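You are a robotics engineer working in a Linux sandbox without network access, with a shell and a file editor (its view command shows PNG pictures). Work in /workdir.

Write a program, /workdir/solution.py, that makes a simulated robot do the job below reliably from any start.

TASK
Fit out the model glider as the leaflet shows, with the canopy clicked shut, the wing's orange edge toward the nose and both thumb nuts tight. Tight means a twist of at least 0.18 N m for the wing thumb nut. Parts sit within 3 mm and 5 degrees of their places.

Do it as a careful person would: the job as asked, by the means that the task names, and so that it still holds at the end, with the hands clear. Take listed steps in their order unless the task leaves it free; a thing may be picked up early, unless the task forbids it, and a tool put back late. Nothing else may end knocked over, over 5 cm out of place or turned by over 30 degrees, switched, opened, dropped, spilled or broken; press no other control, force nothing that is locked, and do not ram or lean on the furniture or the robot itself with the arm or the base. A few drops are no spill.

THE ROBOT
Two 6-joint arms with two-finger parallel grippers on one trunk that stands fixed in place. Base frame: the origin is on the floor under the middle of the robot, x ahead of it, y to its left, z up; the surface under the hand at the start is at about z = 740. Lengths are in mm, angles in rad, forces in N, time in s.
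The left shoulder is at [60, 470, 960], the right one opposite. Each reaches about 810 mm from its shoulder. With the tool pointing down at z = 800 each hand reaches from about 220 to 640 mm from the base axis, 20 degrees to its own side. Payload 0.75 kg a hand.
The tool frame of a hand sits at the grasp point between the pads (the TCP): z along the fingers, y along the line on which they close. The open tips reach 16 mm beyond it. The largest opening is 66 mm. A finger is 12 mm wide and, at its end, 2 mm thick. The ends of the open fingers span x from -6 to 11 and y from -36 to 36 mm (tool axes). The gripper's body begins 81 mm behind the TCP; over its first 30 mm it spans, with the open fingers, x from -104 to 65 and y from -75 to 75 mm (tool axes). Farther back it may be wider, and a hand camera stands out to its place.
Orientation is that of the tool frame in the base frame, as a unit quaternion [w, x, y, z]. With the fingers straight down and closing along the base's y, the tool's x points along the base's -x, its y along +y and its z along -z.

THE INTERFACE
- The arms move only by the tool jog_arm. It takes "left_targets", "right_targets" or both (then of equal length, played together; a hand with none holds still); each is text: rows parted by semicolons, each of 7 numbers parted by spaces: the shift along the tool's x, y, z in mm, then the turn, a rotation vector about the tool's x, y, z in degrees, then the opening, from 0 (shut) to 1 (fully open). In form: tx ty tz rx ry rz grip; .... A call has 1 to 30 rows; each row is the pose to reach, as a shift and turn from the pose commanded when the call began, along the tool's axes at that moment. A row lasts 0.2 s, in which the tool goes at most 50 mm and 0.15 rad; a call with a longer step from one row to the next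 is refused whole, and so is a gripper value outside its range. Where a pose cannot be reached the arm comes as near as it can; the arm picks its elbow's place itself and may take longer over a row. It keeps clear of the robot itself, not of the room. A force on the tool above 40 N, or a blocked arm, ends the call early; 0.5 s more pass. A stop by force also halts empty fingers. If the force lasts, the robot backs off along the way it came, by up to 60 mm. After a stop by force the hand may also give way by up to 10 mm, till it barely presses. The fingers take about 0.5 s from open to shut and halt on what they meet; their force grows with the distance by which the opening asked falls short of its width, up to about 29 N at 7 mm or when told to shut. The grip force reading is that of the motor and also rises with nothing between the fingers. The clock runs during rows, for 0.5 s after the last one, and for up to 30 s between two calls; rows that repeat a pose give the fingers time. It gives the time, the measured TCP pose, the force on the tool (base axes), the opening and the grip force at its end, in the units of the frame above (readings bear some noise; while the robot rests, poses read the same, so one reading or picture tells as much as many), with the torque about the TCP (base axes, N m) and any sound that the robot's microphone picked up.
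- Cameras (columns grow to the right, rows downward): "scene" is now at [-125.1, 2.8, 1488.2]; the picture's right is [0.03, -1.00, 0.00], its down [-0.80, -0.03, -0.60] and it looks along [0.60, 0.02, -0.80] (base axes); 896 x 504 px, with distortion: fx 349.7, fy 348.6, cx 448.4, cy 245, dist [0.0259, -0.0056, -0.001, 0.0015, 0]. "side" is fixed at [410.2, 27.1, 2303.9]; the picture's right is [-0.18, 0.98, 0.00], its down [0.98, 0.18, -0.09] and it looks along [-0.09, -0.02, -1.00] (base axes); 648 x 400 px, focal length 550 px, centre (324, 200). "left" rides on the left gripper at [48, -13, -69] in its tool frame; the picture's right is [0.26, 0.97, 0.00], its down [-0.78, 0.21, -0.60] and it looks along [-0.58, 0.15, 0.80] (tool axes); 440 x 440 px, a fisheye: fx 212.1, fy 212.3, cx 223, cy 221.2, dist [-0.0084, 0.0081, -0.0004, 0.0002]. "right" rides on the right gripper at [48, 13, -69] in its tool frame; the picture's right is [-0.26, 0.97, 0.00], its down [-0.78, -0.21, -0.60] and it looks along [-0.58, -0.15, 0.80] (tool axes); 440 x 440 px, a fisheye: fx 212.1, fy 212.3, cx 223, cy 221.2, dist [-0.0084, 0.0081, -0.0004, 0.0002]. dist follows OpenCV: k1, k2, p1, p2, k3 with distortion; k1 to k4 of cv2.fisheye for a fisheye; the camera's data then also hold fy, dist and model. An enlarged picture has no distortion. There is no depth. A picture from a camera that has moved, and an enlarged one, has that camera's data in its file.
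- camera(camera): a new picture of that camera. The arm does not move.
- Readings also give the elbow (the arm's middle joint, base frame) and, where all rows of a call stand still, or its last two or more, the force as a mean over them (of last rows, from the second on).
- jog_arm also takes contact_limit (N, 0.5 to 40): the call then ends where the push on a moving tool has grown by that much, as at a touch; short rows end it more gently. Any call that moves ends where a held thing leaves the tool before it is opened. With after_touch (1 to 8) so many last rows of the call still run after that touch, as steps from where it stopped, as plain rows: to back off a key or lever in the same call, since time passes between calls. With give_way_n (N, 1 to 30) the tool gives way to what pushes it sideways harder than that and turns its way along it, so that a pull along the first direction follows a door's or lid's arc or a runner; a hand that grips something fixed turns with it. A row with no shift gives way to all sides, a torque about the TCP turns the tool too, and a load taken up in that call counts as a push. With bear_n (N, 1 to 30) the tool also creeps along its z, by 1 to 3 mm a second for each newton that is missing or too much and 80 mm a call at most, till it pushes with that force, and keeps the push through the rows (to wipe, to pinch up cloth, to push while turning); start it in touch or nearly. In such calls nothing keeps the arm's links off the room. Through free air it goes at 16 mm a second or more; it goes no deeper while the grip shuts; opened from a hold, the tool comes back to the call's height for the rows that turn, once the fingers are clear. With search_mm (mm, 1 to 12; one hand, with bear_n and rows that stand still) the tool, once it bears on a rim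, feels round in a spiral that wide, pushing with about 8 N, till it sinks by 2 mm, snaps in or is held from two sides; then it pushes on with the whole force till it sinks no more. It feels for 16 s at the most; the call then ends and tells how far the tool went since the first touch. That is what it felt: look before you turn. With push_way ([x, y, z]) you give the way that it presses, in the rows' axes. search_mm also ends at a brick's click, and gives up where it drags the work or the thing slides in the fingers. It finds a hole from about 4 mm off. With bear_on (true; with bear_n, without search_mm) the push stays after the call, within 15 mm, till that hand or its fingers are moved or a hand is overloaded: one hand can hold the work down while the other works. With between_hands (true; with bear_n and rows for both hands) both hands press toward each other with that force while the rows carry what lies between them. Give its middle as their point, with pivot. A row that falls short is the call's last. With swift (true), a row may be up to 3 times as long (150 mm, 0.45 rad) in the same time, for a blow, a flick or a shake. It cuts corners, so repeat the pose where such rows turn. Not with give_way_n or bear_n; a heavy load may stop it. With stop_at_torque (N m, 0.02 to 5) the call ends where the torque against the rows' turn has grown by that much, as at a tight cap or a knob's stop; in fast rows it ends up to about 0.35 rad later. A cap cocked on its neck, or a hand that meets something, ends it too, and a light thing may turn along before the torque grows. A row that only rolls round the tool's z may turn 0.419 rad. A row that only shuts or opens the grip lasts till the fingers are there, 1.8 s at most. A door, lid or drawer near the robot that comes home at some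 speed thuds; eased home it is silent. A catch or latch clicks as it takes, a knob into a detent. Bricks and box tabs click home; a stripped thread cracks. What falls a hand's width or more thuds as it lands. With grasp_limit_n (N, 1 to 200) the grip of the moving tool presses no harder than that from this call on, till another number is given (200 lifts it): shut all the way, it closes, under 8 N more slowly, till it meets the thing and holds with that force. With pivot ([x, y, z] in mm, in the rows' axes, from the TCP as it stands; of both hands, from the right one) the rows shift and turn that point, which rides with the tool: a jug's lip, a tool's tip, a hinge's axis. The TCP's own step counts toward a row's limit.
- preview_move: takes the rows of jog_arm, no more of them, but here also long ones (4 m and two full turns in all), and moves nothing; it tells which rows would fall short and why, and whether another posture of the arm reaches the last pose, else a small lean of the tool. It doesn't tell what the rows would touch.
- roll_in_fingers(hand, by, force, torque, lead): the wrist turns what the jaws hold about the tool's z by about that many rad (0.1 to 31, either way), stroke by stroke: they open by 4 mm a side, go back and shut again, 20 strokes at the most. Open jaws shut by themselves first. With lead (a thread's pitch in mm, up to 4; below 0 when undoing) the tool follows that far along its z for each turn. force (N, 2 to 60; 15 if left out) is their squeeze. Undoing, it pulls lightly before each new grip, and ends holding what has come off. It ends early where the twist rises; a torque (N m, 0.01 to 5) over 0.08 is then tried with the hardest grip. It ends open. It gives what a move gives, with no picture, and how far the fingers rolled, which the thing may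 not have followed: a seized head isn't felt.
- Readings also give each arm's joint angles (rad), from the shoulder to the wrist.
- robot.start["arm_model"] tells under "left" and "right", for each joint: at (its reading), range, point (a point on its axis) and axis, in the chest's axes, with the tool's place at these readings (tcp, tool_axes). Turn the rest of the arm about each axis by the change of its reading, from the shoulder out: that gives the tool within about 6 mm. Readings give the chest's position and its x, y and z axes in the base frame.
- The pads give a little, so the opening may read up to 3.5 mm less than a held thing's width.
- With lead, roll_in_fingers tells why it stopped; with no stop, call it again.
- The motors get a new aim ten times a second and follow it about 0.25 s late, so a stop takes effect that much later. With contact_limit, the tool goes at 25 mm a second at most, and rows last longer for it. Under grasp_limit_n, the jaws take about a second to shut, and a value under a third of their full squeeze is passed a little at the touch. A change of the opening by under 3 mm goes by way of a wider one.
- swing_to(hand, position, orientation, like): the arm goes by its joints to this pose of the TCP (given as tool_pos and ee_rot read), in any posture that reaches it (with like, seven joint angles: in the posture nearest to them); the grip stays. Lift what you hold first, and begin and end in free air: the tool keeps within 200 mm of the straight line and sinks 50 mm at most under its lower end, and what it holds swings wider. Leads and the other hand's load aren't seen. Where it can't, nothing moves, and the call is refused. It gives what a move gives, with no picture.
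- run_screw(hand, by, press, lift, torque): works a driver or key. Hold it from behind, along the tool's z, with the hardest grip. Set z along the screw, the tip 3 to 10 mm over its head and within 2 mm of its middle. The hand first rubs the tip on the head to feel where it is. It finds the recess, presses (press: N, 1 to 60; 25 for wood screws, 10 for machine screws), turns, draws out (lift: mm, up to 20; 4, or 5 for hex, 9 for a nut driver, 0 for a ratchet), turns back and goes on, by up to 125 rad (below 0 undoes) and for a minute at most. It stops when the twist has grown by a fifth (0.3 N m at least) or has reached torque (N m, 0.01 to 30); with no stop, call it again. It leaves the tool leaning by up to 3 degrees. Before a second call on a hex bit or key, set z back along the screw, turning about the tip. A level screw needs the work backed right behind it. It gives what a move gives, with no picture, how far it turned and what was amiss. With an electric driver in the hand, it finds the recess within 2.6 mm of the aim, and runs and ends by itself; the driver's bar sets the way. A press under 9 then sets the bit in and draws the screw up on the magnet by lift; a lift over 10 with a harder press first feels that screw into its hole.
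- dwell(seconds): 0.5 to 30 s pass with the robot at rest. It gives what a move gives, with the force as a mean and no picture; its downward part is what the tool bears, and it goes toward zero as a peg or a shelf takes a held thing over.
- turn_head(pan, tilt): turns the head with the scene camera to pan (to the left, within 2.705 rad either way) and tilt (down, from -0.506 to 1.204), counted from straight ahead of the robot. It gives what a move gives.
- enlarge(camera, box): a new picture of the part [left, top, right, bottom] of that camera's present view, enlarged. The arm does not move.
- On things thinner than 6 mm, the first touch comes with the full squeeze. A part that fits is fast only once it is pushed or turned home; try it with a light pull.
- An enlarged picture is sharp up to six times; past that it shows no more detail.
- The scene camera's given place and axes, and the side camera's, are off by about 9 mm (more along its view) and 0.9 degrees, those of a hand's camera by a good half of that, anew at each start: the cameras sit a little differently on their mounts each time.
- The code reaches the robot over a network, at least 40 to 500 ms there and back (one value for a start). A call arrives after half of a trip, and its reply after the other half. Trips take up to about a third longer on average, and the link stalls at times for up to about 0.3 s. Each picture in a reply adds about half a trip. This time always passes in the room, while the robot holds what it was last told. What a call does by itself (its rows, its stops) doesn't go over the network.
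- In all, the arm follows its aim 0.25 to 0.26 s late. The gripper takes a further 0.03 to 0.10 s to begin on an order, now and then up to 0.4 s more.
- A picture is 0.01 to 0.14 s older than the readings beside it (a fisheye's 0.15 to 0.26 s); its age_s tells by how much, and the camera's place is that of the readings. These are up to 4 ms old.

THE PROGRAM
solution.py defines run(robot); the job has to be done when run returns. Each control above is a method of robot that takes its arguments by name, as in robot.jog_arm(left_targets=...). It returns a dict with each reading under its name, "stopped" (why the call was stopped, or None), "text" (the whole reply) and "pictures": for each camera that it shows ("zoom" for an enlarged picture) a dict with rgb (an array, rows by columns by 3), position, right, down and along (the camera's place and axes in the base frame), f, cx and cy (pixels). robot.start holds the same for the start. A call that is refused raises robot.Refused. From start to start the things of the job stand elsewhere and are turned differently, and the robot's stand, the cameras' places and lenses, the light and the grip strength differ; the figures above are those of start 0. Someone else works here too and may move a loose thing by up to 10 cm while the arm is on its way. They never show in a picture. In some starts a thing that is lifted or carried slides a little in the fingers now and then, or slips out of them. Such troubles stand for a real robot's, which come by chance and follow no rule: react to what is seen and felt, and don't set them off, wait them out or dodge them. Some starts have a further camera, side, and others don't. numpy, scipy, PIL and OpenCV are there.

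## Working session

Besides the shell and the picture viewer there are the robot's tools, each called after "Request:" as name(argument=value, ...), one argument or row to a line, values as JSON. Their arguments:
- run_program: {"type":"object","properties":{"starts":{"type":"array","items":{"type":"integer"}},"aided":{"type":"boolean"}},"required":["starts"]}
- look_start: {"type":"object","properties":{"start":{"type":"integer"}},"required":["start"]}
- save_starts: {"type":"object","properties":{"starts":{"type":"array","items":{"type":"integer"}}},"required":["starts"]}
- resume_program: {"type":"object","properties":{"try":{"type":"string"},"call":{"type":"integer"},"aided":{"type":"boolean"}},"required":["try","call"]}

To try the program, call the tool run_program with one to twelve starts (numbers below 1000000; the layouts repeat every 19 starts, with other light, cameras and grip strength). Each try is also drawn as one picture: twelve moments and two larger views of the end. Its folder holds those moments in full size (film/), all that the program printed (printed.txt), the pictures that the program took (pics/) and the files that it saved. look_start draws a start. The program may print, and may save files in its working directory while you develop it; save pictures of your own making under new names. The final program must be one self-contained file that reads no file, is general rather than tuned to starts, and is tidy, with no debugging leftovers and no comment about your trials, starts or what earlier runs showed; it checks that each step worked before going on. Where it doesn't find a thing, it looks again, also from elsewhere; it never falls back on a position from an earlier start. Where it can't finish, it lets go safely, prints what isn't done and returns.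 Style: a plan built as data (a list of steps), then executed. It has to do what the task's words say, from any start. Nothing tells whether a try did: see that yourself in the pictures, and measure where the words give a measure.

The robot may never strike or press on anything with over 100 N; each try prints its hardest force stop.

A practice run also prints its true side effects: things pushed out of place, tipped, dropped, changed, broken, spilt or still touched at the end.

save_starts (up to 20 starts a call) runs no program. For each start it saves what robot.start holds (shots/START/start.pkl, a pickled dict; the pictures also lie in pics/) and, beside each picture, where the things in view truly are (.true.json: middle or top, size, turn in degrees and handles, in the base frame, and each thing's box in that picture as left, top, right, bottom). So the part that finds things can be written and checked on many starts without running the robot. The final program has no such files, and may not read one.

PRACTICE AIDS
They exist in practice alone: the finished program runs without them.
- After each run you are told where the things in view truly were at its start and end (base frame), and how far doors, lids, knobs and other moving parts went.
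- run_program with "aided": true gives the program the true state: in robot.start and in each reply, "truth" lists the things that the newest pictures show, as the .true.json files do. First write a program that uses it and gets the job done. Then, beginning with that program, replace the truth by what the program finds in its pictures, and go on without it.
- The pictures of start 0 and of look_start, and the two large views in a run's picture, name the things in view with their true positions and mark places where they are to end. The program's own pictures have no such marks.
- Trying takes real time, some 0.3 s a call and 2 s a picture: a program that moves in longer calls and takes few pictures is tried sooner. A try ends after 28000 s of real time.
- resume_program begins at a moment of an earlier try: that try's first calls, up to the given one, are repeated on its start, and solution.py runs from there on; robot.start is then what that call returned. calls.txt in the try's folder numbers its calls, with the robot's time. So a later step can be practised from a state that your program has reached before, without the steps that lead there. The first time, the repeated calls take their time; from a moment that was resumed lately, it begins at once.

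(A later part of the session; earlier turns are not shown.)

```bash
cd /workdir; ls src; wc -l src/*; cat dev/build.py; cat dev/full.py; cat dev/wrap.py | head -150
```

```text
a_geometry.py
b_models.py
c_vision.py
d_arm.py
e_parts.py
f_world.py
h_routes.py
i_finding.py
j_skills.py
k_nuts.py
l_plan.py
   225 src/a_geometry.py
   116 src/b_models.py
   324 src/c_vision.py
   314 src/d_arm.py
   197 src/e_parts.py
   206 src/f_world.py
   165 src/h_routes.py
   305 src/i_finding.py
   519 src/j_skills.py
   100 src/k_nuts.py
   129 src/l_plan.py
  2600 total
import glob,sys
text='\n\n'.join(open(f).read().rstrip('\n')+'\n' for f in sorted(glob.glob('/workdir/src/*.py')))
for f in sys.argv[1:]: text+='\n\n'+open(f).read()
open('/workdir/solution.py','w').write(text)
def choose(plan): return plan,3,2900

import functools
def safe(f):
    def g(*a,**k):
        try: return f(*a,**k)
        except Exception as e: log('DEVERR',repr(e)[:100])
    return g
@safe
def ck(o,name):
    os.makedirs('ck',exist_ok=True); dump(o,'ck/%s%04d.pkl'%(name,ROB.n if ROB else 0))
def jpg(name,im): os.makedirs('ck',exist_ok=True); cv2.imwrite('ck/%04d_%s.jpg'%(ROB.n,name),im,[cv2.IMWRITE_JPEG_QUALITY,88])
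def r1(v): return '['+' '.join('%.1f'%x for x in np.ravel(v)).replace('-0.0','0').replace('.0','')+']'
def r2(v): return '['+' '.join('%.2f'%x for x in np.ravel(v)).replace('0.','.')+']'
LASTZOOM=[None]
_zoom=World.zoom
def zoom(world,*a,**k): LASTZOOM[0]=_zoom(world,*a,**k); return LASTZOOM[0]
World.zoom=zoom
_look=World.look
def look(world,hand,view=None,**k):
    view=view or world.snap(hand); ck((world,hand.side,view),'look'); LASTZOOM[0]=view
    T0=hand.pose(); H0=hand.hold
    view=_look(world,hand,view,**k)
    @safe
    def rest():
        log('see',hand.side[0],'d',r1(tw(T0,hand.pose())),'fus',r1(tw(shift(10,0,0),world.fuselage.T)[[0,1,5]]),'sup',world.seen and float(world.seen),
            *(['hold',r1(tw(hand.pose()@H0,hand.held_pose())),hand.hold_support] if hand.holding else []))
        ck((world,hand.side,view,LASTZOOM[0] if hand.holding else None),'seen')
    rest()
    return view
World.look=look
def fx(hand): return r1(hand.force)
def wrap_log(owner,name,fmt,pre=None):
    f=getattr(owner,name) if isinstance(owner,type) else globals()[name]
    def g(*a,**k):
        if pre: safe(pre)(*a,**k)
        t=time.process_time(); r=f(*a,**k); dt=time.process_time()-t; m=safe(fmt)(r,*a,**k)
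        if m is not None: log(name,*m,*(['%.0fs'%dt] if dt>4 else []))
        return r
    setattr(owner,name,g) if isinstance(owner,type) else globals().__setitem__(name,g)
def lie(p): return None if p.T is None else r1(p.middle())+' up'+r2(p.T[2,:3])
def shot(world,part,view,tag):
    if part.T is not None and view is not None: jpg(tag+'_'+part.name,draw(view,[part],world.scenery(view,part),2))
wrap_log(None,'recognise',lambda r,w,p,v,pl:(shot(w,p,v,'rec'),(p.name,r1(pl),float(r),lie(p)))[1],lambda w,p,v,pl:ck((w,p,v,pl),'rec_'+p.name))
wrap_log(None,'confirm',lambda r,w,h,p:(shot(w,p,LASTZOOM[0],'con'),ck((w,p,LASTZOOM[0]),'con'),(p.name,r,lie(p),p.T is not None and w.support(p,LASTZOOM[0])))[2])
wrap_log(None,'plan_route',lambda r,w,p,*g:(p.name,None) if r is None else (p.name,float(r.cost),r.hand.side,'z',r2(r.pick[:3,2]),'w',r.grasp.width,'stage',None if r.staging is None else r1(r.staging[:3,3])+r2(r.staging[2,:3])))
wrap_log(None,'pick_up',lambda r,w,p,ro:(p.name,r,'gap',ro.hand.gap,fx(ro.hand)))
wrap_log(None,'set_down',lambda r,w,h,*a:(h.side,))
wrap_log(None,'press_on',lambda r,*a:(r.side,r1(r.pose()[:3,3]),'z',r2(r.pose()[:3,2]),fx(r)))
wrap_log(None,'plan_strokes',lambda r,*a:(r[0].side,len(r[1]),'lean',round(angle_between(r[1][0][:3,2],-Z)/DEG)))
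wrap_log(None,'turn_nut',lambda r,w,h,s,g,o,sn:('out',float(o),'angle %.0f twist %.2f friction %.2f'%(r[0]/DEG,r[1],np.mean(h.idle_twists))))
wrap_log(None,'slide_glider',lambda r,w,g:(r1(tw(g,w.fuselage.T)),))
wrap_log(None,'plan_slide',lambda r,w,g:(r1(tw(shift(10,0,0),g)),r[0].side,r1(r[1][:3,3]),r2(r[1][:3,2]),'leg',r1(tw(shift(10,0,0),r[2]))))
wrap_log(None,'handiest_place',lambda r,w,s:(r is w.fuselage.T,r1(tw(shift(10,0,0),r))))
wrap_log(None,'put_aside',lambda r,w,p,re:(p.name,lie(p)))
wrap_log(World,'relocate',lambda r,w,*a:(r,r1(tw(shift(10,0,0),w.fuselage.T))))
wrap_log(World,'move_glider',lambda r,w,T:(r1(tw(shift(10,0,0),T)),fx(w.hands['left']),fx(w.hands['right'])) if sys._getframe(3).f_code.co_name=='drag_glider' else None)
def _ms(r,w,h,p):
    home=p.T; p.T=r.T; safe(shot)(w,p,LASTZOOM[0],'seat'); p.T=home; ck((w,p,LASTZOOM[0]),'seat')
    return (p.name,'sup %.2f out %.1f beside %.1f turned %.1f'%r[:4])
wrap_log(None,'measure_seating',_ms)
def ms(m): return (r1(m.offset()),'rot',r1(tw(m.target(m.out()),m.hand.pose())[3:]),'F',fx(m.hand))
for n in('look','line_up','try_mouth','feel_for_mouth','push_home','back_off'): wrap_log(Mating,n,lambda r,m,*a:ms(m))
wrap_log(Hand,'push',lambda r,h,way,d,**k:(h.side[0],float(d),r1(h.pose()[:3,3]),fx(h)))
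wrap_log(Hand,'creep',lambda r,h,T,*a,**k:(h.side[0],r1(tw(T,h.pose())),fx(h)) if r else None)
wrap_log(Hand,'grip',lambda r,h,o,**k:(float(o),h.gap,r1(h.pose()[:3,3])))
wrap_log(Hand,'twist',lambda r,h,a:(r,'gap',h.gap,r1(h.pose()[:3,3]),'yaw %.3f'%np.arctan2(*h.pose()[1::-1,1]),fx(h)))
@safe
def report(world):
    for t in true_parts(START):
        ps=[p for p in world.parts if p.name==t.name and p.T is not None]
        p=min(ps,key=lambda p:np.linalg.norm(p.middle()-t.middle())) if ps else None
        log('FOUND',t.name,'tilt',t.tilt,*(('MISSING',) if p is None else (r1(p.middle()-t.middle()),'tilt',round(angle_between(p.T[:3,2],Z)/DEG))))
def cheat(world):
    for t in true_parts(START):
        p=[p for p in world.parts if p.name==t.name and p.T is None][0]; p.T=t.T
        if t.tilt>45: p.T=p.kind.resting(-Z if t.tilt>150 else Y if p.name=='sensor' else X,0.4,*t.middle()[:2],0 if (np.abs(t.middle()[:2])<BOARD_HALF).all() else -12)
    for p in world.parts:
        if p.T is None: p.T=HOLDERS[p.name]
        p.expected=False
class TimeUp(BaseException): pass
LIMIT=[1e9]
_jog=Hand.jog
def jog(h,*a,**k):
    if ROB.t>LIMIT[0]: raise TimeUp()
    return _jog(h,*a,**k)
Hand.jog=jog
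def attempt(world,skill,*a):
    try: skill(world,*a)
    except (Trouble,ROB.Refused) as e: log('TROUBLE',repr(e)); return str(e)
    except Exception as e: log('TROUBLE',traceback.format_exc()); return repr(e)[:80]
_carry_out=carry_out
def carry_out(world,step):
    log('=====',step.title); ck((world,step.title),'step')
    r=_carry_out(world,step)
    if step.title.startswith('see where'): report(world)
    ROB.save(); return r
_run=run
# the plan holds the unwrapped skills
PLAN=[s._replace(skill=globals()[s.skill.__name__]) for s in PLAN]
def run(robot):
    global PLAN,ATTEMPTS
    robot=Rec(robot); t0=time.time(); PLAN,ATTEMPTS,LIMIT[0]=choose(PLAN)
    try: _run(robot)
    except TimeUp: log('TIME UP'); print('time up')
    finally: robot.save(); log('wall',time.time()-t0,robot.wall,time.process_time())
def only(plan,*words,find=False):
    keep=[s for s in plan[2:-1] if any(w in s.title for w in words)]
    return plan[:1]+(plan[1:2] if find else [Step('cheat',cheat)])+keep+plan[-1:]
```

```bash
cd /workdir; cat src/l_plan.py; cat src/k_nuts.py
```

```text
# ---------------------------------------------------------------- the plan

SADDLE = (-5,)
CANOPY_TOP = (65, 95)

BLOCK_SEATS = [Seat(name, shift(0, y, DECK), 8, spot=(0, 0, 24)) for name, y in (("ballast", 132.5), ("battery", 96.5), ("logger", 58.5))]
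CANOPY_SEAT = Seat("canopy", shift(0, 94.5, DECK), 8, overrun=9, spot=(0, 0, 32))
NOSE_SEAT = Seat("nose", shift(0, 172, AXIS) @ turn(X, -90 * DEG), 24, overrun=7, props=SADDLE)
TAILPLANE_SEAT = Seat("tailplane", shift(0, -153, DECK), 20, rest=3, overrun=0, spot=(0, 0, 8), props=CANOPY_TOP)
FIN_SEAT = Seat("fin", shift(0, -153, DECK + 8), 12, overrun=3, props=CANOPY_TOP)
WING_SEAT = Seat("wing", shift(0, -5, DECK), 24, rest=10, overrun=0, spot=(0, 0, 9))
NUT_SEATS = [Seat("nut", shift(x, -5, DECK + 9), 15, rest=5, overrun=1) for x in (30, -30)]
SENSOR_SEATS = [Seat("sensor", shift(x, 3, DECK + 1), 8, props=CANOPY_TOP + SADDLE) for x in (152, -152)]


def recover(world):
    """Frees the hands after a step went wrong and makes sure of the glider's place."""
    for hand in world.hands.values():
        hand.relax()
        if hand.holding and hand.gap < max(2.0, 0.5 * hand.held_gap):
            hand.holding.lose(hand.pose()[:3, 3])
            hand.holding = None
        if not hand.holding:
            hand.grip(max(hand.opening, min(hand.gap + 12, FULL_GAP)))
        if hand.pose()[2, 3] < 130:
            hand.go(raised(hand.pose(), 35), step=10)
    for hand in world.hands.values():
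        if hand.holding:
            make_way_for(world, hand)
            set_down(world, hand)
    world.disturb(5, 3)
    find_glider(world)


def make_room_for(world, *seats):
    clear_the_way(world, [Body(KINDS[seat.name].shape, world.seat_pose(seat)) for seat in seats])


def refit_blocks(world, canopy_seat):
    """Takes off a canopy that wouldn't shut and sees to the blocks under it."""
    canopy = next(part for part in world.parts if part.name == canopy_seat.name)
    if canopy.seat:
        return
    for _ in range(3):
        if canopy.T is not None and canopy.middle()[2] > AXIS:
            put_aside(world, canopy, world.relief(canopy))
    for seat in BLOCK_SEATS:
        fit_to_seat(world, seat)


def check_canopy(world, seat):
    """Shuts the canopy again if it has been heard to spring open."""
    if not canopy_is_shut(world):
        fit_to_seat(world, seat)


def withdraw(world):
    """Opens the hands, putting down what they hold, and takes them clear of the work."""
    for hand in world.hands.values():
        if hand.holding:
            set_down(world, hand)
        if hand.calibration:
            park(world, hand)


# The remedy is run, with the same arguments, before a step is tried again.
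# The job goes on without a step that is only a help.
Step = namedtuple("Step", "title skill arguments remedy only_a_help", defaults=((), None, False))

PLAN = [
    Step("find the kit", find_kit),
    Step("see where the parts lie", survey),
    *[Step(f"put the {seat.name} in its pocket", fit_to_seat, (seat,)) for seat in BLOCK_SEATS],
    Step("click the canopy shut", fit_to_seat, (CANOPY_SEAT,), refit_blocks),
    Step("push the nose onto its peg", fit_to_seat, (NOSE_SEAT,)),
    Step("see that the canopy is still shut", check_canopy, (CANOPY_SEAT,), refit_blocks),
    Step("make room for tail and wing", make_room_for, (TAILPLANE_SEAT, FIN_SEAT, WING_SEAT), only_a_help=True),
    Step("put the tailplane on its pins", fit_to_seat, (TAILPLANE_SEAT,)),
    Step("push the fin on", fit_to_seat, (FIN_SEAT,)),
    Step("put the wing on its studs", fit_to_seat, (WING_SEAT,)),
    Step("bring the far wing within reach", bring_within_reach, (NUT_SEATS[0], SENSOR_SEATS[0]), only_a_help=True),
    Step("put the far thumb nut on", fit_to_seat, (NUT_SEATS[0],), bring_within_reach),
    Step("tighten the far thumb nut", tighten, (NUT_SEATS[0],), bring_within_reach),
    Step("put the near thumb nut on", fit_to_seat, (NUT_SEATS[1],), bring_within_reach),
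    Step("tighten the near thumb nut", tighten, (NUT_SEATS[1],), bring_within_reach),
    Step("bring the wingtips within reach", bring_within_reach, SENSOR_SEATS, only_a_help=True),
    Step("put the far wingtip sensor in", fit_to_seat, (SENSOR_SEATS[0],), bring_within_reach),
    Step("put the near wingtip sensor in", fit_to_seat, (SENSOR_SEATS[1],), bring_within_reach),
    Step("put the glider back where it stood", put_glider_back),
    *[Step(f"see that the {seat.name} has stayed in place", fit_to_seat, (seat,))
      for seat in (NOSE_SEAT, CANOPY_SEAT, FIN_SEAT, *SENSOR_SEATS)],
    Step("take the hands clear", withdraw),
]
ATTEMPTS = 4


def attempt(world, skill, *arguments):
    """Runs a skill. Returns what went wrong, if anything did."""
    try:
        skill(world, *arguments)
    except Exception as trouble:
        return str(trouble) or type(trouble).__name__
    return None


def carry_out(world, step):
    """Tries a step till it works, tidying up after each failure. Returns the last trouble if it never does."""
    for number in range(ATTEMPTS):
        if number and step.remedy and attempt(world, step.remedy, *step.arguments):
            attempt(world, recover)
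        trouble = attempt(world, step.skill, *step.arguments)
        if not trouble:
            break
        print(f"Couldn't {step.title}: {trouble}.")
        if world.base is not None:
            attempt(world, recover)
    return trouble


def run(robot):
    world = World(robot)
    for number, step in enumerate(PLAN):
        if carry_out(world, step) and not step.only_a_help:
            if world.glider_home is not None:
                attempt(world, put_glider_back)
            attempt(world, withdraw)
            print("Not done: " + "; ".join(left.title for left in PLAN[number:-1]) + ".")
            return
    print("The glider is fitted out.")
# ---------------------------------------------------------------- tightening the nuts

STROKE_ANGLES = np.arange(0, 720, 7.5) * DEG
LONGEST_STROKE = 270 * DEG
NUT_WIDTH = 25.5
NUT_OPENING = 44.0
NUT_PITCH = 1.0
# The fingertips reach down to this height on the nut, which lies between their middle and the wrist's roll axis.
NUT_GRIP_HEIGHT = 7.0
NUT_GRIP_OFFSET = 2.0
NUT_TURNS = 8
# The twist that is asked for, in N m.
TIGHT = 0.18


def plan_strokes(world, nut):
    """The hand, and its poses in the seat's frame, for the longest stroke that turns a nut clockwise."""
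    relief, axes, options = world.relief(nut), world.seat_pose(nut.seat), []
    for hand, lean in itertools.product(world.hands.values(), np.arange(-42, 43, 6) * DEG):
        grips = np.array([shift(0, 0, NUT_GRIP_HEIGHT + 3) @ turn(Z, -a) @ turn(Y, np.pi + lean) @ shift(NUT_GRIP_OFFSET, 0, 3)
                          for a in STROKE_ANGLES])
        good = np.isfinite(working_cost(hand, axes @ grips, (NUT_WIDTH, NUT_OPENING), relief))
        good[1:] &= np.abs(np.diff(hand.calibration.joints(axes @ grips), axis=0)).max(1) < 0.5
        for run in np.split(np.arange(len(good)), np.flatnonzero(~good)):
            run = run[good[run]]
            spare = max(len(run) - 1 - round(LONGEST_STROKE / STROKE_ANGLES[1]), 0)
            run = run[spare // 2:len(run) - (spare + 1) // 2]
            if len(run) > 4:
                options.append((np.log(len(run)) - 2.5 * abs(lean) - 0.02 * strain(hand, axes @ grips[run]).mean(), hand, grips[run]))
    if not options:
        raise Trouble("no hand can turn the nut")
    return max(options, key=lambda o: o[0])[1:]


def pull_tight(hand, axes):
    """Turns a nut that resists on in small steps, till it is well past tight or the fingers slip. Returns the twist that it took."""
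    friction, twists, most = np.mean(hand.idle_twists), [0.0, 0.0], 0.0
    for _ in range(30):
        twists.append(hand.twist(axes[:3, 2]) - friction)
        twist = max(np.mean(twists[-3:]), twists[-1] - 0.07)
        most = max(most, twist)
        if twist > TIGHT + 0.08 or most > max(twist, TIGHT) + 0.04:
            break
        if hand.gap < hand.held_gap - 2 or hand.wring(axes[:3, 3], axes[:3, 2], 0.025):
            break
    return most


def turn_nut(world, hand, seat, grips, out, snug):
    """One stroke: grips the nut, turns it till it resists or the stroke ends, opens and turns back.

    A snug nut has resisted before. Returns the angle of the stroke and the twist that the nut took.
    """
    axes = world.seat_pose(seat, out)
    hand.settle(axes @ grips[0], unit((axes @ grips[0])[:3, 1]), 1.0, 4)
    hand.grip(0)
    if not NUT_WIDTH - 5 < hand.gap < NUT_WIDTH + 3:
        raise Trouble("the fingers missed the nut")
    hand.held_gap, path = hand.gap, hand.calibration.joints(axes @ grips)
    path += hand.joints - path[0]
    if snug or hand.trace(path, 7 if out > 1.2 else 3, stop_at_torque=0.15) or hand.twist(Z) > 0.26:
        twist = pull_tight(hand, axes @ shift(0, 0, 10))
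    else:
        twist = 0.0
        hand.idle_twists.append(abs(hand.twist(Z)))
    passed = np.abs(path - hand.joints).max(1).argmin()
    hand.grip(NUT_OPENING)
    hand.trace(path[max(passed, 1)::-1], 7, rest=1)
    world.disturb()
    return STROKE_ANGLES[passed], twist


def tighten(world, seat):
    """Screws a nut down stroke by stroke, watching it sink, and pulls it tight."""
    if not occupant(world, seat):
        fit_to_seat(world, seat)
    nut, out, twist, margin = occupant(world, seat), None, 0.0, 0.04
    hand, grips = plan_strokes(world, nut)
    make_way_for(world, hand)
    travel(world, hand, world.seat_pose(seat, 22) @ grips[0], opening=NUT_OPENING, rest=1)
    for _ in range(int(NUT_TURNS * 2 * np.pi / STROKE_ANGLES[len(grips) - 1]) + 4):
        seen = measure_seating(world, hand, nut)
        if seen.support < 0.3:
            nut.lose(nut.middle())
            raise Trouble("the nut isn't on its stud")
        if twist > TIGHT + margin:
            break
        # Fingers that slip on the nut time and again can't do much more than is asked for.
        margin = max(margin - 0.015 * (twist > TIGHT), 0)
        out = np.clip(seen.out, 0, seat.rest + 1) if out is None else np.clip(seen.out, max(out - 1, 0), out + 0.5)
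        if np.linalg.norm(hand.miss(world.seat_pose(seat, out) @ grips[0], Z)[0]) > 5:
            hand.go(world.seat_pose(seat, out + 1) @ grips[0], step=7, rest=1)
        angle, twist = turn_nut(world, hand, seat, grips, out, twist > 0.1)
        out = max(out - NUT_PITCH * angle / (2 * np.pi), 0)
    hand.go(raised(hand.pose(), 30), step=10)
    hand.grip(FULL_GAP)
    if twist <= TIGHT + margin:
        raise Trouble("the nut doesn't get tight")
    if min(out, seen.out) > 1.5:
        raise Trouble("the nut jams above the wing")
```

```bash
cd /workdir; cat src/j_skills.py
```

```text
# ---------------------------------------------------------------- picking up and setting down

def check_hold(hand):
    """Notes it if the part has left the fingers."""
    if hand.holding and hand.gap < max(2.0, 0.5 * hand.held_gap):
        part, hand.holding = hand.holding, None
        part.lose(hand.pose()[:3, 3])
        raise Trouble(f"the {part.name} slipped out of the fingers")


def way_up(T):
    """The steepest direction in which fingers at a pose can leave a thing without brushing it."""
    return unit(Z - T[2, 1] * T[:3, 1])


def pick_up(world, part, route):
    """Takes a part into the hand. Tells whether it did; if not, the part is to be planned for anew."""
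    hand, planned, width = route.hand, part.T, route.grasp.width
    make_way_for(world, hand)
    travel(world, hand, shift(HOVER * way_up(route.pick)) @ route.pick, opening=FULL_GAP, rest=1)
    if not confirm(world, hand, part) or part.kind.differ(part.T, planned, 12, 7):
        return False
    part.T = part.kind.nearest(part.T, planned)
    target = part.T @ inverse(planned) @ route.pick
    opening, up = widest_opening(world.relief(part), target, width), way_up(target)
    above = min(np.ptp(apply(part.T, part.shape.corners)[:, 2]) + 4, 28)
    if hand.go(shift(above * up) @ target, step=12, opening=opening, rest=1):
        raise Trouble(f"something is in the way above the {part.name}")
    hand.settle(shift(above * up) @ target, up, 1.8, 2)
    if hand.go(shift(1.5 * up) @ target, step=7, rest=1):
        raise Trouble(f"something is in the way beside the {part.name}")
    world.look(hand)
    hand.settle(target, unit(target[:3, 1]), 1.0, 3)
    hand.grip(0)
    if not width - 5 < hand.gap < width + 3:
        hand.grip(opening)
        hand.go(shift(HOVER * up) @ hand.pose(), step=12)
        return False
    T, on_peg = hand.pose(), part.name == "nose" and apply(part.T, part.shape.corners)[:, 2].min() > 12
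    hand.holding, hand.held_gap, part.seat = part, hand.gap, None
    # The fingers push the part to the middle between them.
    hand.hold = inverse(T) @ part.T
    hand.hold[1, 3] -= (inverse(T) @ target)[1, 3]
    if on_peg:
        hand.go(shift(30 * part.T[:3, 2]) @ T, step=5, free=False)
    hand.go(raised(hand.pose(), 30), step=10)
    check_hold(hand)
    return True


def let_go(world, hand):
    """Opens the fingers and draws them away."""
    opening = widest_opening(world.relief(), hand.pose(), hand.gap + 2)
    part, hand.holding = hand.holding, None
    part.T = hand.pose() @ hand.hold
    hand.grip(opening)
    hand.go(shift(45 * way_up(hand.pose())) @ hand.pose(), step=10)
    hand.grip(FULL_GAP)


def set_down(world, hand, wish=None):
    """Puts the held part down on the board, as wished if that can be done."""
    part, relief = hand.holding, world.relief()
    world.look(hand)
    goal = None if wish is None else plan_place(hand, wish[None], 0, relief)
    if goal is None:
        goal = plan_place(hand, *staging_poses(part.kind, relief), relief)
    if goal is None:
        goal = plan_place(hand, poses_as_held(hand, relief), 0, relief)
    if goal is None:
        raise Trouble(f"there is no way to put the {part.name} down")
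    travel(world, hand, raised(goal, 25) @ inverse(hand.hold), rest=1)
    check_hold(hand)
    world.look(hand)
    hand.go(raised(goal, 4) @ inverse(hand.hold), step=7, rest=1)
    hand.settle(raised(goal, 2) @ inverse(hand.hold), X, 1.2, 2)
    hand.creep(raised(goal, -1) @ inverse(hand.hold), X, free=False)
    hand.relax()
    let_go(world, hand)
    part.T = goal


def fetch(world, seat):
    """Gets a part into a hand in such a way that it can go to its seat. Returns the hand."""
    for _ in range(12):
        goals = world.seat_pose(seat, seat.rest)[None]
        hand, staging = next((h for h in world.hands.values() if h.holding), None), None
        if not hand:
            loose = [part for part in world.parts if part.name == seat.name and not part.seat]
            find_parts(world, loose)
            helping = [prop_cost(world, world.other(each), seat) / 3 for each in world.hands.values()]
            routes = [(route, part) for part in loose for route in [plan_route(world, part, goals, helping)] if route]
            if not routes:
                raise Trouble(f"no hand can bring the {seat.name} to its place")
            route, part = min(routes, key=lambda r: r[0].cost)
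            if not pick_up(world, part, route):
                continue
            hand, staging = route.hand, route.staging
        if staging is None and hand.holding.name == seat.name and plan_place(hand, goals, 0, world.relief()) is not None:
            return hand
        set_down(world, hand, staging)
    raise Trouble(f"can't get hold of the {seat.name}")


# ---------------------------------------------------------------- pressing with the fingertips

def pressing_poses(points):
    return np.vstack([shift(point) @ ATTITUDES for point in points])


def prop_spots(world, seat):
    spots = apply(world.fuselage.T, [(0, along, 0) for along in seat.props])
    return np.c_[spots[:, :2], floors(world, spots, DECK + 40)]


def prop_cost(world, hand, seat):
    """What it costs a hand to hold the glider down while a part goes into a seat."""
    return working_cost(hand, raised(pressing_poses(prop_spots(world, seat)), 9), 0, world.relief()).min() if seat.props else 0


def press_on(world, points, hands, force, busy=None):
    """Presses shut fingertips on the best of some points of the glider. Returns the hand.

    Busy is the other hand with the poses that it needs.
    """
    relief, poses = world.relief(), pressing_poses(points)
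    costs = np.array([working_cost(hand, raised(poses, 9), 0, relief) + 0.1 * np.abs(hand.calibration.joints(poses) - hand.joints).max(1)
                      for hand in hands])
    if busy:
        some = np.isfinite(costs[0])
        costs[0, some] += np.maximum(*[crowding(hands[0], raised(poses[some], height), *busy) for height in (0, 45)]) if some.any() else 0
    if not np.isfinite(costs.min()):
        raise Trouble("no hand can reach the place to press on")
    number, attitude = np.unravel_index(costs.argmin(), costs.shape)
    hand, target = hands[number], inverse(world.fuselage.T) @ poses[attitude]
    if not busy:
        make_way_for(world, hand)
    travel(world, hand, raised(world.fuselage.T @ target, 25), relief, opening=0, rest=1)
    world.look(hand)
    hand.go(raised(world.fuselage.T @ target, 4), step=7, rest=1)
    hand.settle(raised(world.fuselage.T @ target, 3), within=2.0, tries=2)
    hand.creep(raised(world.fuselage.T @ target, -3), free=False)
    for _ in range(7):
        if hand.resistance(-Z) > force or hand.push(-Z, 4):
            break
    world.disturb()
    return hand


def lift_off(hand):
    hand.relax()
    hand.go(raised(hand.pose(), 40), step=10)
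    hand.grip(FULL_GAP)


# ---------------------------------------------------------------- fitting

class Mating:
    """A held part on its way into a seat. Its progress is told by how far out of the seat it is.

    The allowance makes up for a sideways drift that the hand has shown on its last stretch.
    """

    def __init__(self, world, hand, seat):
        self.world, self.hand, self.seat, self.part = world, hand, seat, hand.holding
        goal = world.seat_pose(seat, seat.rest)
        self.alike = inverse(goal) @ plan_place(hand, goal[None], 0, world.relief())
        self.allowance = np.zeros(2)

    def way(self):
        return self.world.seat_pose(self.seat)[:3, 2]

    def target(self, out):
        return self.world.seat_pose(self.seat, out) @ shift(*self.allowance, 0) @ self.alike @ inverse(self.hand.hold)

    def offset(self):
        """Where the part is, in the axes of its seat."""
        return (inverse(self.world.seat_pose(self.seat)) @ self.hand.held_pose() @ inverse(self.alike))[:3, 3]

    def out(self):
        return self.offset()[2]

    def inside(self):
        return -5 < self.out() < self.seat.depth - 2.5 and np.linalg.norm(self.offset()[:2]) < 2.5

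    def tilt(self):
        return angle_between((self.hand.held_pose() @ inverse(self.alike))[:3, 2], self.way())

    def look(self):
        check_hold(self.hand)
        self.world.look(self.hand)

    def check_prospects(self):
        """Makes sure that the glider is in sight and that the part, as it is held now, can go in."""
        if self.world.seen is not None and self.world.seen < 0.22:
            raise Trouble("the glider isn't where it was")
        target = self.target(max(self.seat.rest, self.seat.depth - 5))
        if (joint_room(self.hand.calibration.joints(target)) < -0.06 or self.hand.hold_support < 0.25
                or self.world.relief().clearance(target[None], self.hand.gap)[0] < -1.5):
            raise Trouble(f"the {self.part.name} has slid in the fingers")

    def approach(self):
        travel(self.world, self.hand, raised(self.target(self.seat.depth + 9), 12), rest=1)
        self.look()
        self.check_prospects()

    def line_up(self):
        """Brings the part up to the mouth of its seat, by sight."""
        hand = self.hand
        for _ in range(4):
            hand.go(self.target(self.seat.depth + 6), step=7, rest=1)
            hand.settle(self.target(self.seat.depth + 4), self.way(), 1.5, 1)
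            self.look()
            self.check_prospects()
            if np.linalg.norm(hand.miss(self.target(self.seat.depth + 4), self.way())[0]) < 4.5:
                break
        hand.settle(self.target(self.seat.depth + 2), self.way(), 0.9, 4)

    def try_mouth(self):
        self.hand.creep(self.target(self.seat.depth - 5), self.way(), free=False)
        if self.out() > self.seat.depth - 3 and np.linalg.norm(self.offset()[:2]) < 2:
            self.hand.push(-self.way(), 4)
        self.world.disturb(0.7, 0.4)

    def feel_for_mouth(self, width):
        self.hand.seek(-self.way(), width)
        self.world.disturb()

    def back_off(self):
        self.hand.go(shift(max(self.seat.depth + 8 - self.out(), 2) * self.way()) @ self.hand.pose(), step=5, rest=1)

    def enter(self):
        """Brings the part through the mouth of its seat: by sight, and by feel if that fails."""
        for width in (4, 4, 5, 5, 6, 6):
            self.line_up()
            self.try_mouth()
            self.look()
            drift = self.offset()[:2]
            if not self.inside() and np.linalg.norm(drift) < width + 0.5:
                self.feel_for_mouth(width)
                self.look()
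            if self.inside():
                self.allowance = np.zeros(2)
                return
            self.allowance = np.clip(self.allowance - 0.6 * drift, -4, 4)
            self.back_off()
        raise Trouble(f"the {self.part.name} won't go into its place")

    def push_home(self):
        """Pushes the part on till it is seen to be home, or till it goes no further."""
        hand, seat, way = self.hand, self.seat, self.way()
        for _ in range(3):
            if self.tilt() > 4 * DEG:
                hand.go(self.target(self.out() + 1), step=2, free=False, rest=1)
                self.world.disturb()
                self.look()
            start = self.out()
            for _ in range(4):
                if self.out() < seat.rest + 1 or hand.resistance(-way) > 18:
                    break
                hand.push(-way, min(self.out() - seat.rest, 10))
            if seat.overrun:
                hand.push(-way, seat.overrun)
            self.world.disturb(2.5)
            self.look()
            if self.out() < seat.rest + 1.3 or self.out() > start - 0.7:
                break
        hand.relax()

    def release(self):
        let_go(self.world, self.hand)
        self.part.T, self.part.seat = self.world.seat_pose(self.seat) @ self.alike, self.seat
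        self.world.disturb()


def insert(world, hand, seat):
    """Puts the held part into its seat, with the other hand holding the glider down if the seat asks for that."""
    mating, helper = Mating(world, hand, seat), None
    mating.approach()
    try:
        if seat.props:
            needed = np.array([mating.target(0), hand.pose(), raised(mating.target(0), 50)])
            helper = press_on(world, prop_spots(world, seat), [world.other(hand)], 17, (hand, needed))
        mating.enter()
        mating.push_home()
        mating.release()
    except Trouble:
        if hand.holding:
            mating.back_off()
        raise
    finally:
        if helper:
            lift_off(helper)


def measure_seating(world, hand, part):
    """Looks at a fitted part. Returns how well it is seen, and how far it is out of its seat, beside it and turned."""
    view = world.look(hand)
    home, seat = part.T, part.seat
    close = world.zoom(hand, view, part.middle(), min(part.kind.radius + 18, 90))
    axes, results = world.seat_pose(seat), []
    for out in np.linspace(0, seat.depth, 4):
        part.T = shift(out * axes[:3, 2]) @ home
        support = world.fit_part(part, close, spread((0.5, 0.5, 3), (1.5, 1.5, 1), axes), (16, 6, 3))
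        results.append((support, part.T))
    support, measured = max(results, key=lambda r: r[0])
    off, turned = twist_between(home @ shift(part.kind.centre), measured @ shift(part.kind.centre)).reshape(2, 3) @ axes[:3, :3]
    part.T = home
    return Seating(min(support, world.seen or 1), off[2], np.linalg.norm(off[:2]), np.linalg.norm(turned[:2] if part.kind.round else turned) / DEG, measured)


Seating = namedtuple("Seating", "support out beside turned T")


def canopy_is_shut(world):
    return [sound for sound in world.sounds if sound in ("snap", "pop")][-1:] == ["snap"]


def secure(world, hand, part):
    """Checks that a fitted part is home, from a second side if in doubt, and presses it home if it isn't."""
    seat, presses, viewpoints = part.seat, 0, []
    while True:
        seen, slack = measure_seating(world, hand, part), 2.4 if presses or viewpoints else 1.5
        in_line = seen.support > 0.3 and seen.beside < 2.5 and seen.turned < 8
        home = seen.out < seat.rest + slack if part.name == "nut" else seen.out < slack and seen.turned < 4.5
        if in_line and home and (part.name != "canopy" or canopy_is_shut(world)):
            return
        if in_line and seat.spot and presses < 2:
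            spot = apply(world.seat_pose(seat, max(seen.out, 0)), seat.spot)
            hand = press_on(world, [spot], list(world.hands.values()), 20 if part.name == "canopy" else 8)
            lift_off(hand)
            presses += 1
        elif not viewpoints:
            viewpoints.append(hand.calibration.camera(hand.joints)[:3, 3])
            hand = aim_camera(world, part.middle(), 70, unlike=viewpoints)
        else:
            break
    part.T, part.seat = seen.T, None
    if seen.support <= 0.3:
        part.lose(part.middle())
    raise Trouble(f"the {part.name} isn't in its place")


def occupant(world, seat):
    """The part in a seat, if there is one. A part that was lost close by may have dropped into it."""
    for part in world.parts:
        if part.seat is seat:
            return part
    home = world.seat_pose(seat)
    for part in world.parts:
        if part.name == seat.name and part.T is None and np.linalg.norm(part.last_seen[:2] - home[:2, 3]) < 60:
            hand = aim_camera(world, apply(home, part.kind.centre), 70)
            part.T, part.seat = world.seat_pose(seat), seat
            if measure_seating(world, hand, part).support > SURE:
                return part
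            part.lose(part.last_seen)
    return None


def fit_to_seat(world, seat):
    part = occupant(world, seat)
    if part:
        hand = aim_camera(world, part.middle(), 70)
    else:
        hand = fetch(world, seat)
        part = hand.holding
        insert(world, hand, seat)
    secure(world, hand, part)


def put_aside(world, part, relief):
    """Tries once to move a loose part to a spot on the board that is free in a relief."""
    spots, costs = staging_poses(part.kind, relief)
    route = plan_route(world, part, spots)
    if route and pick_up(world, part, route):
        set_down(world, route.hand, plan_place(route.hand, spots, costs, relief))


def relief_with(world, to_come, *but):
    """The relief as it will be when some bodies have been added about where they are meant to be."""
    return Relief(world.standing(*but) + [Body(body.shape, shift(x, y, 0) @ body.T) for body in to_come for x in (-10, 10) for y in (-15, 15)],
                  world.base)


def clear_the_way(world, to_come):
    """Moves the loose nuts and sensors that would be hard to get at once some bodies are in place."""
    for part in [p for p in world.parts if p.name in ("nut", "sensor") and not p.seat]:
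        for _ in range(4):
            find_parts(world, [part])
            later = relief_with(world, to_come, part)
            if pick_cost(world, part, later) <= pick_cost(world, part, world.relief(part)) + 1.2:
                break
            put_aside(world, part, later)


# ---------------------------------------------------------------- sliding the glider on its stand

# Fingers astride the canopy, on the widest line of the hull.
HULL_GRIPS = np.array([shift(0, along, AXIS - 3) @ turn(Z, yaw * DEG) @ turn(Y, np.pi + lean * DEG)
                       for along in (60, 90, 120) for yaw in (90, 270) for lean in np.arange(-45, 46, 7.5)])
HULL_WIDTH = 47.6
STAND_RIM = skin(frustum((-55, 55, -80, 120, 2), (-55, 55, -80, 120, 3)), 8) + TIP[:3, 3]
# How far from its shoulder a hand can turn a nut while upright, set a sensor in with ease, and hold the glider down.
REACH = dict(nut=545, sensor=630, prop=680)


def slide_path(start, goal):
    return np.array([nudge(start, twist_between(start, goal) * share) for share in np.linspace(0, 1, 9)])


def glider_at(world, T):
    return [Body(body.shape, T @ inverse(world.fuselage.T) @ body.T) for body in world.glider()]


def hull_costs(world, poses):
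    """For each pose of the glider, each hand and each grip, what it costs to hold the hull."""
    room = world.relief().clearance(world.fuselage.T @ HULL_GRIPS, FULL_GAP)
    crowded = np.where(room > 0.5, np.clip(1 - room / 6, 0, None) + HULL_GRIPS[:, 1, 3] / 100, np.inf)
    return np.array([[strain(hand, T @ HULL_GRIPS) + crowded for hand in world.hands.values()] for T in poses])


def plan_slide(world, goal):
    """The hand and the grip with which to slide the glider toward a pose, and how far they get it."""
    path = slide_path(world.fuselage.T, goal)
    costs = hull_costs(world, path)
    costs = costs[0] + np.maximum.accumulate(costs)[3:] + np.linspace(8, 0, len(path) - 3)[:, None, None]
    if not np.isfinite(costs.min()):
        raise Trouble("no hand can slide the glider")
    leg, number, grip = np.unravel_index(costs.argmin(), costs.shape)
    return list(world.hands.values())[number], HULL_GRIPS[grip], path[3 + leg]


def is_near(T, goal, shift_mm, turn_deg):
    miss = twist_between(T, goal)
    return np.linalg.norm(miss[:3]) < shift_mm and abs(miss[5]) < turn_deg * DEG


def drag_glider(world, hand, grip, goal):
    """Grips the hull and slides the glider over the board to about a pose."""
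    make_way_for(world, hand)
    travel(world, hand, raised(world.fuselage.T @ grip, 60), opening=FULL_GAP, rest=1)
    world.look(hand)
    hand.go(world.fuselage.T @ grip, step=7, rest=1)
    hand.settle(world.fuselage.T @ grip, within=1.5, tries=2)
    hand.grip(0)
    if not HULL_WIDTH - 5 < hand.gap < HULL_WIDTH + 3:
        raise Trouble("the fingers missed the hull")
    grip, aim = inverse(world.fuselage.T) @ hand.pose(), goal
    for _ in range(3):
        hand.go(*(slide_path(world.fuselage.T, aim)[1:] @ grip), step=5, free=False, rest=1)
        world.move_glider(levelled(hand.pose() @ inverse(grip)))
        world.disturb(4, 3)
        world.look(hand)
        grip = shift(0, 0, grip[2, 3] - hand.pose()[2, 3]) @ inverse(world.fuselage.T) @ hand.pose()
        if is_near(world.fuselage.T, goal, 10, 5):
            break
        most = np.array([25, 25, 0, 0, 0, 0.3])
        aim = nudge(goal, np.clip(twist_between(world.fuselage.T, goal), -most, most))
    hand.relax()
    hand.grip(FULL_GAP)
    hand.go(raised(hand.pose(), 60), step=10)
    world.disturb(2, 1)
    find_glider(world)


def slide_glider(world, goal):
    """Slides the glider to about a pose, with one hand after the other if it is far."""
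    for _ in range(4):
        drag_glider(world, *plan_slide(world, goal))
        if is_near(world.fuselage.T, goal, 25, 10):
            return
    raise Trouble("the glider doesn't slide to where it should")


def reach_cost(world, T, seats):
    """How hard it is to fill some seats when the glider is at a pose."""
    shoulders = apply(world.base, list(SHOULDER.values()))[:, :2]
    loose = [part.last_seen if part.T is None else part.middle() for part in world.parts if not part.seat]
    distant = np.linalg.norm(shoulders - np.mean(loose, axis=0)[:2], axis=1) if loose else np.zeros(2)

    def overreach(points, job):
        distances = np.linalg.norm(apply(T, points)[:, None, :2] - shoulders, axis=2).min(0)
        return (np.clip(distances - REACH[job], 0, None) / 30) ** 2

    return sum((overreach([seat.T[:3, 3]], seat.name) + 1.5 * (distant > distant.min())
                + (overreach([(0, along, 0) for along in seat.props], "prop")[::-1] if seat.props else 0)).min() for seat in seats)


def handiest_place(world, seats):
    """The pose of the glider that is best for filling some seats, counting the bother of sliding it there."""
    here, fixtures = world.fuselage.T, Relief([world.board], world.base)
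    places = [shift(x, y, 0) @ world.glider_home @ turn(Z, yaw * DEG)
              for x, y, yaw in itertools.product((0, -10, -20), range(-150, 151, 30), range(-24, 25, 12))]
    places = [T for T in places if fixtures.above(slide_path(here, T)[2:], STAND_RIM, 0).min() > 0]
    holds, options = hull_costs(world, [here] + places), [(reach_cost(world, here, seats), here)]
    for T, hold in zip(places, holds[1:]):
        away = twist_between(world.glider_home, T)
        bother = 1.5 + abs(away[1]) / 150 + abs(away[5]) / 0.7 + min(0.2 * (holds[0] + hold).min(), 1.5 + 0.2 * hold.min())
        options.append((reach_cost(world, T, seats) + bother, T))
    options = [T for cost, T in sorted(options, key=lambda o: o[0]) if np.isfinite(cost)]
    # Loose parts that the glider is in the way of must come free.
    covered = [part for part in world.parts if part.T is not None and not part.seat
               and pick_cost(world, part, world.relief(part)) > LAST_RESORT > pick_cost(world, part, fixtures)]
    return next((T for T in options if all(pick_cost(world, part, Relief([world.board] + glider_at(world, T), world.base))
                                           < pick_cost(world, part, fixtures) + 1 for part in covered)), options[0])


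def bring_within_reach(world, *seats):
    """Slides the glider to a handier place if that is worth it."""
    goal = handiest_place(world, seats)
    if goal is not world.fuselage.T:
        clear_the_way(world, glider_at(world, goal))
        slide_glider(world, goal)


def put_glider_back(world):
    """Slides the glider back if it doesn't stand about where it stood at first."""
    if not is_near(world.fuselage.T, world.glider_home, 25, 14):
        slide_glider(world, world.glider_home)
```

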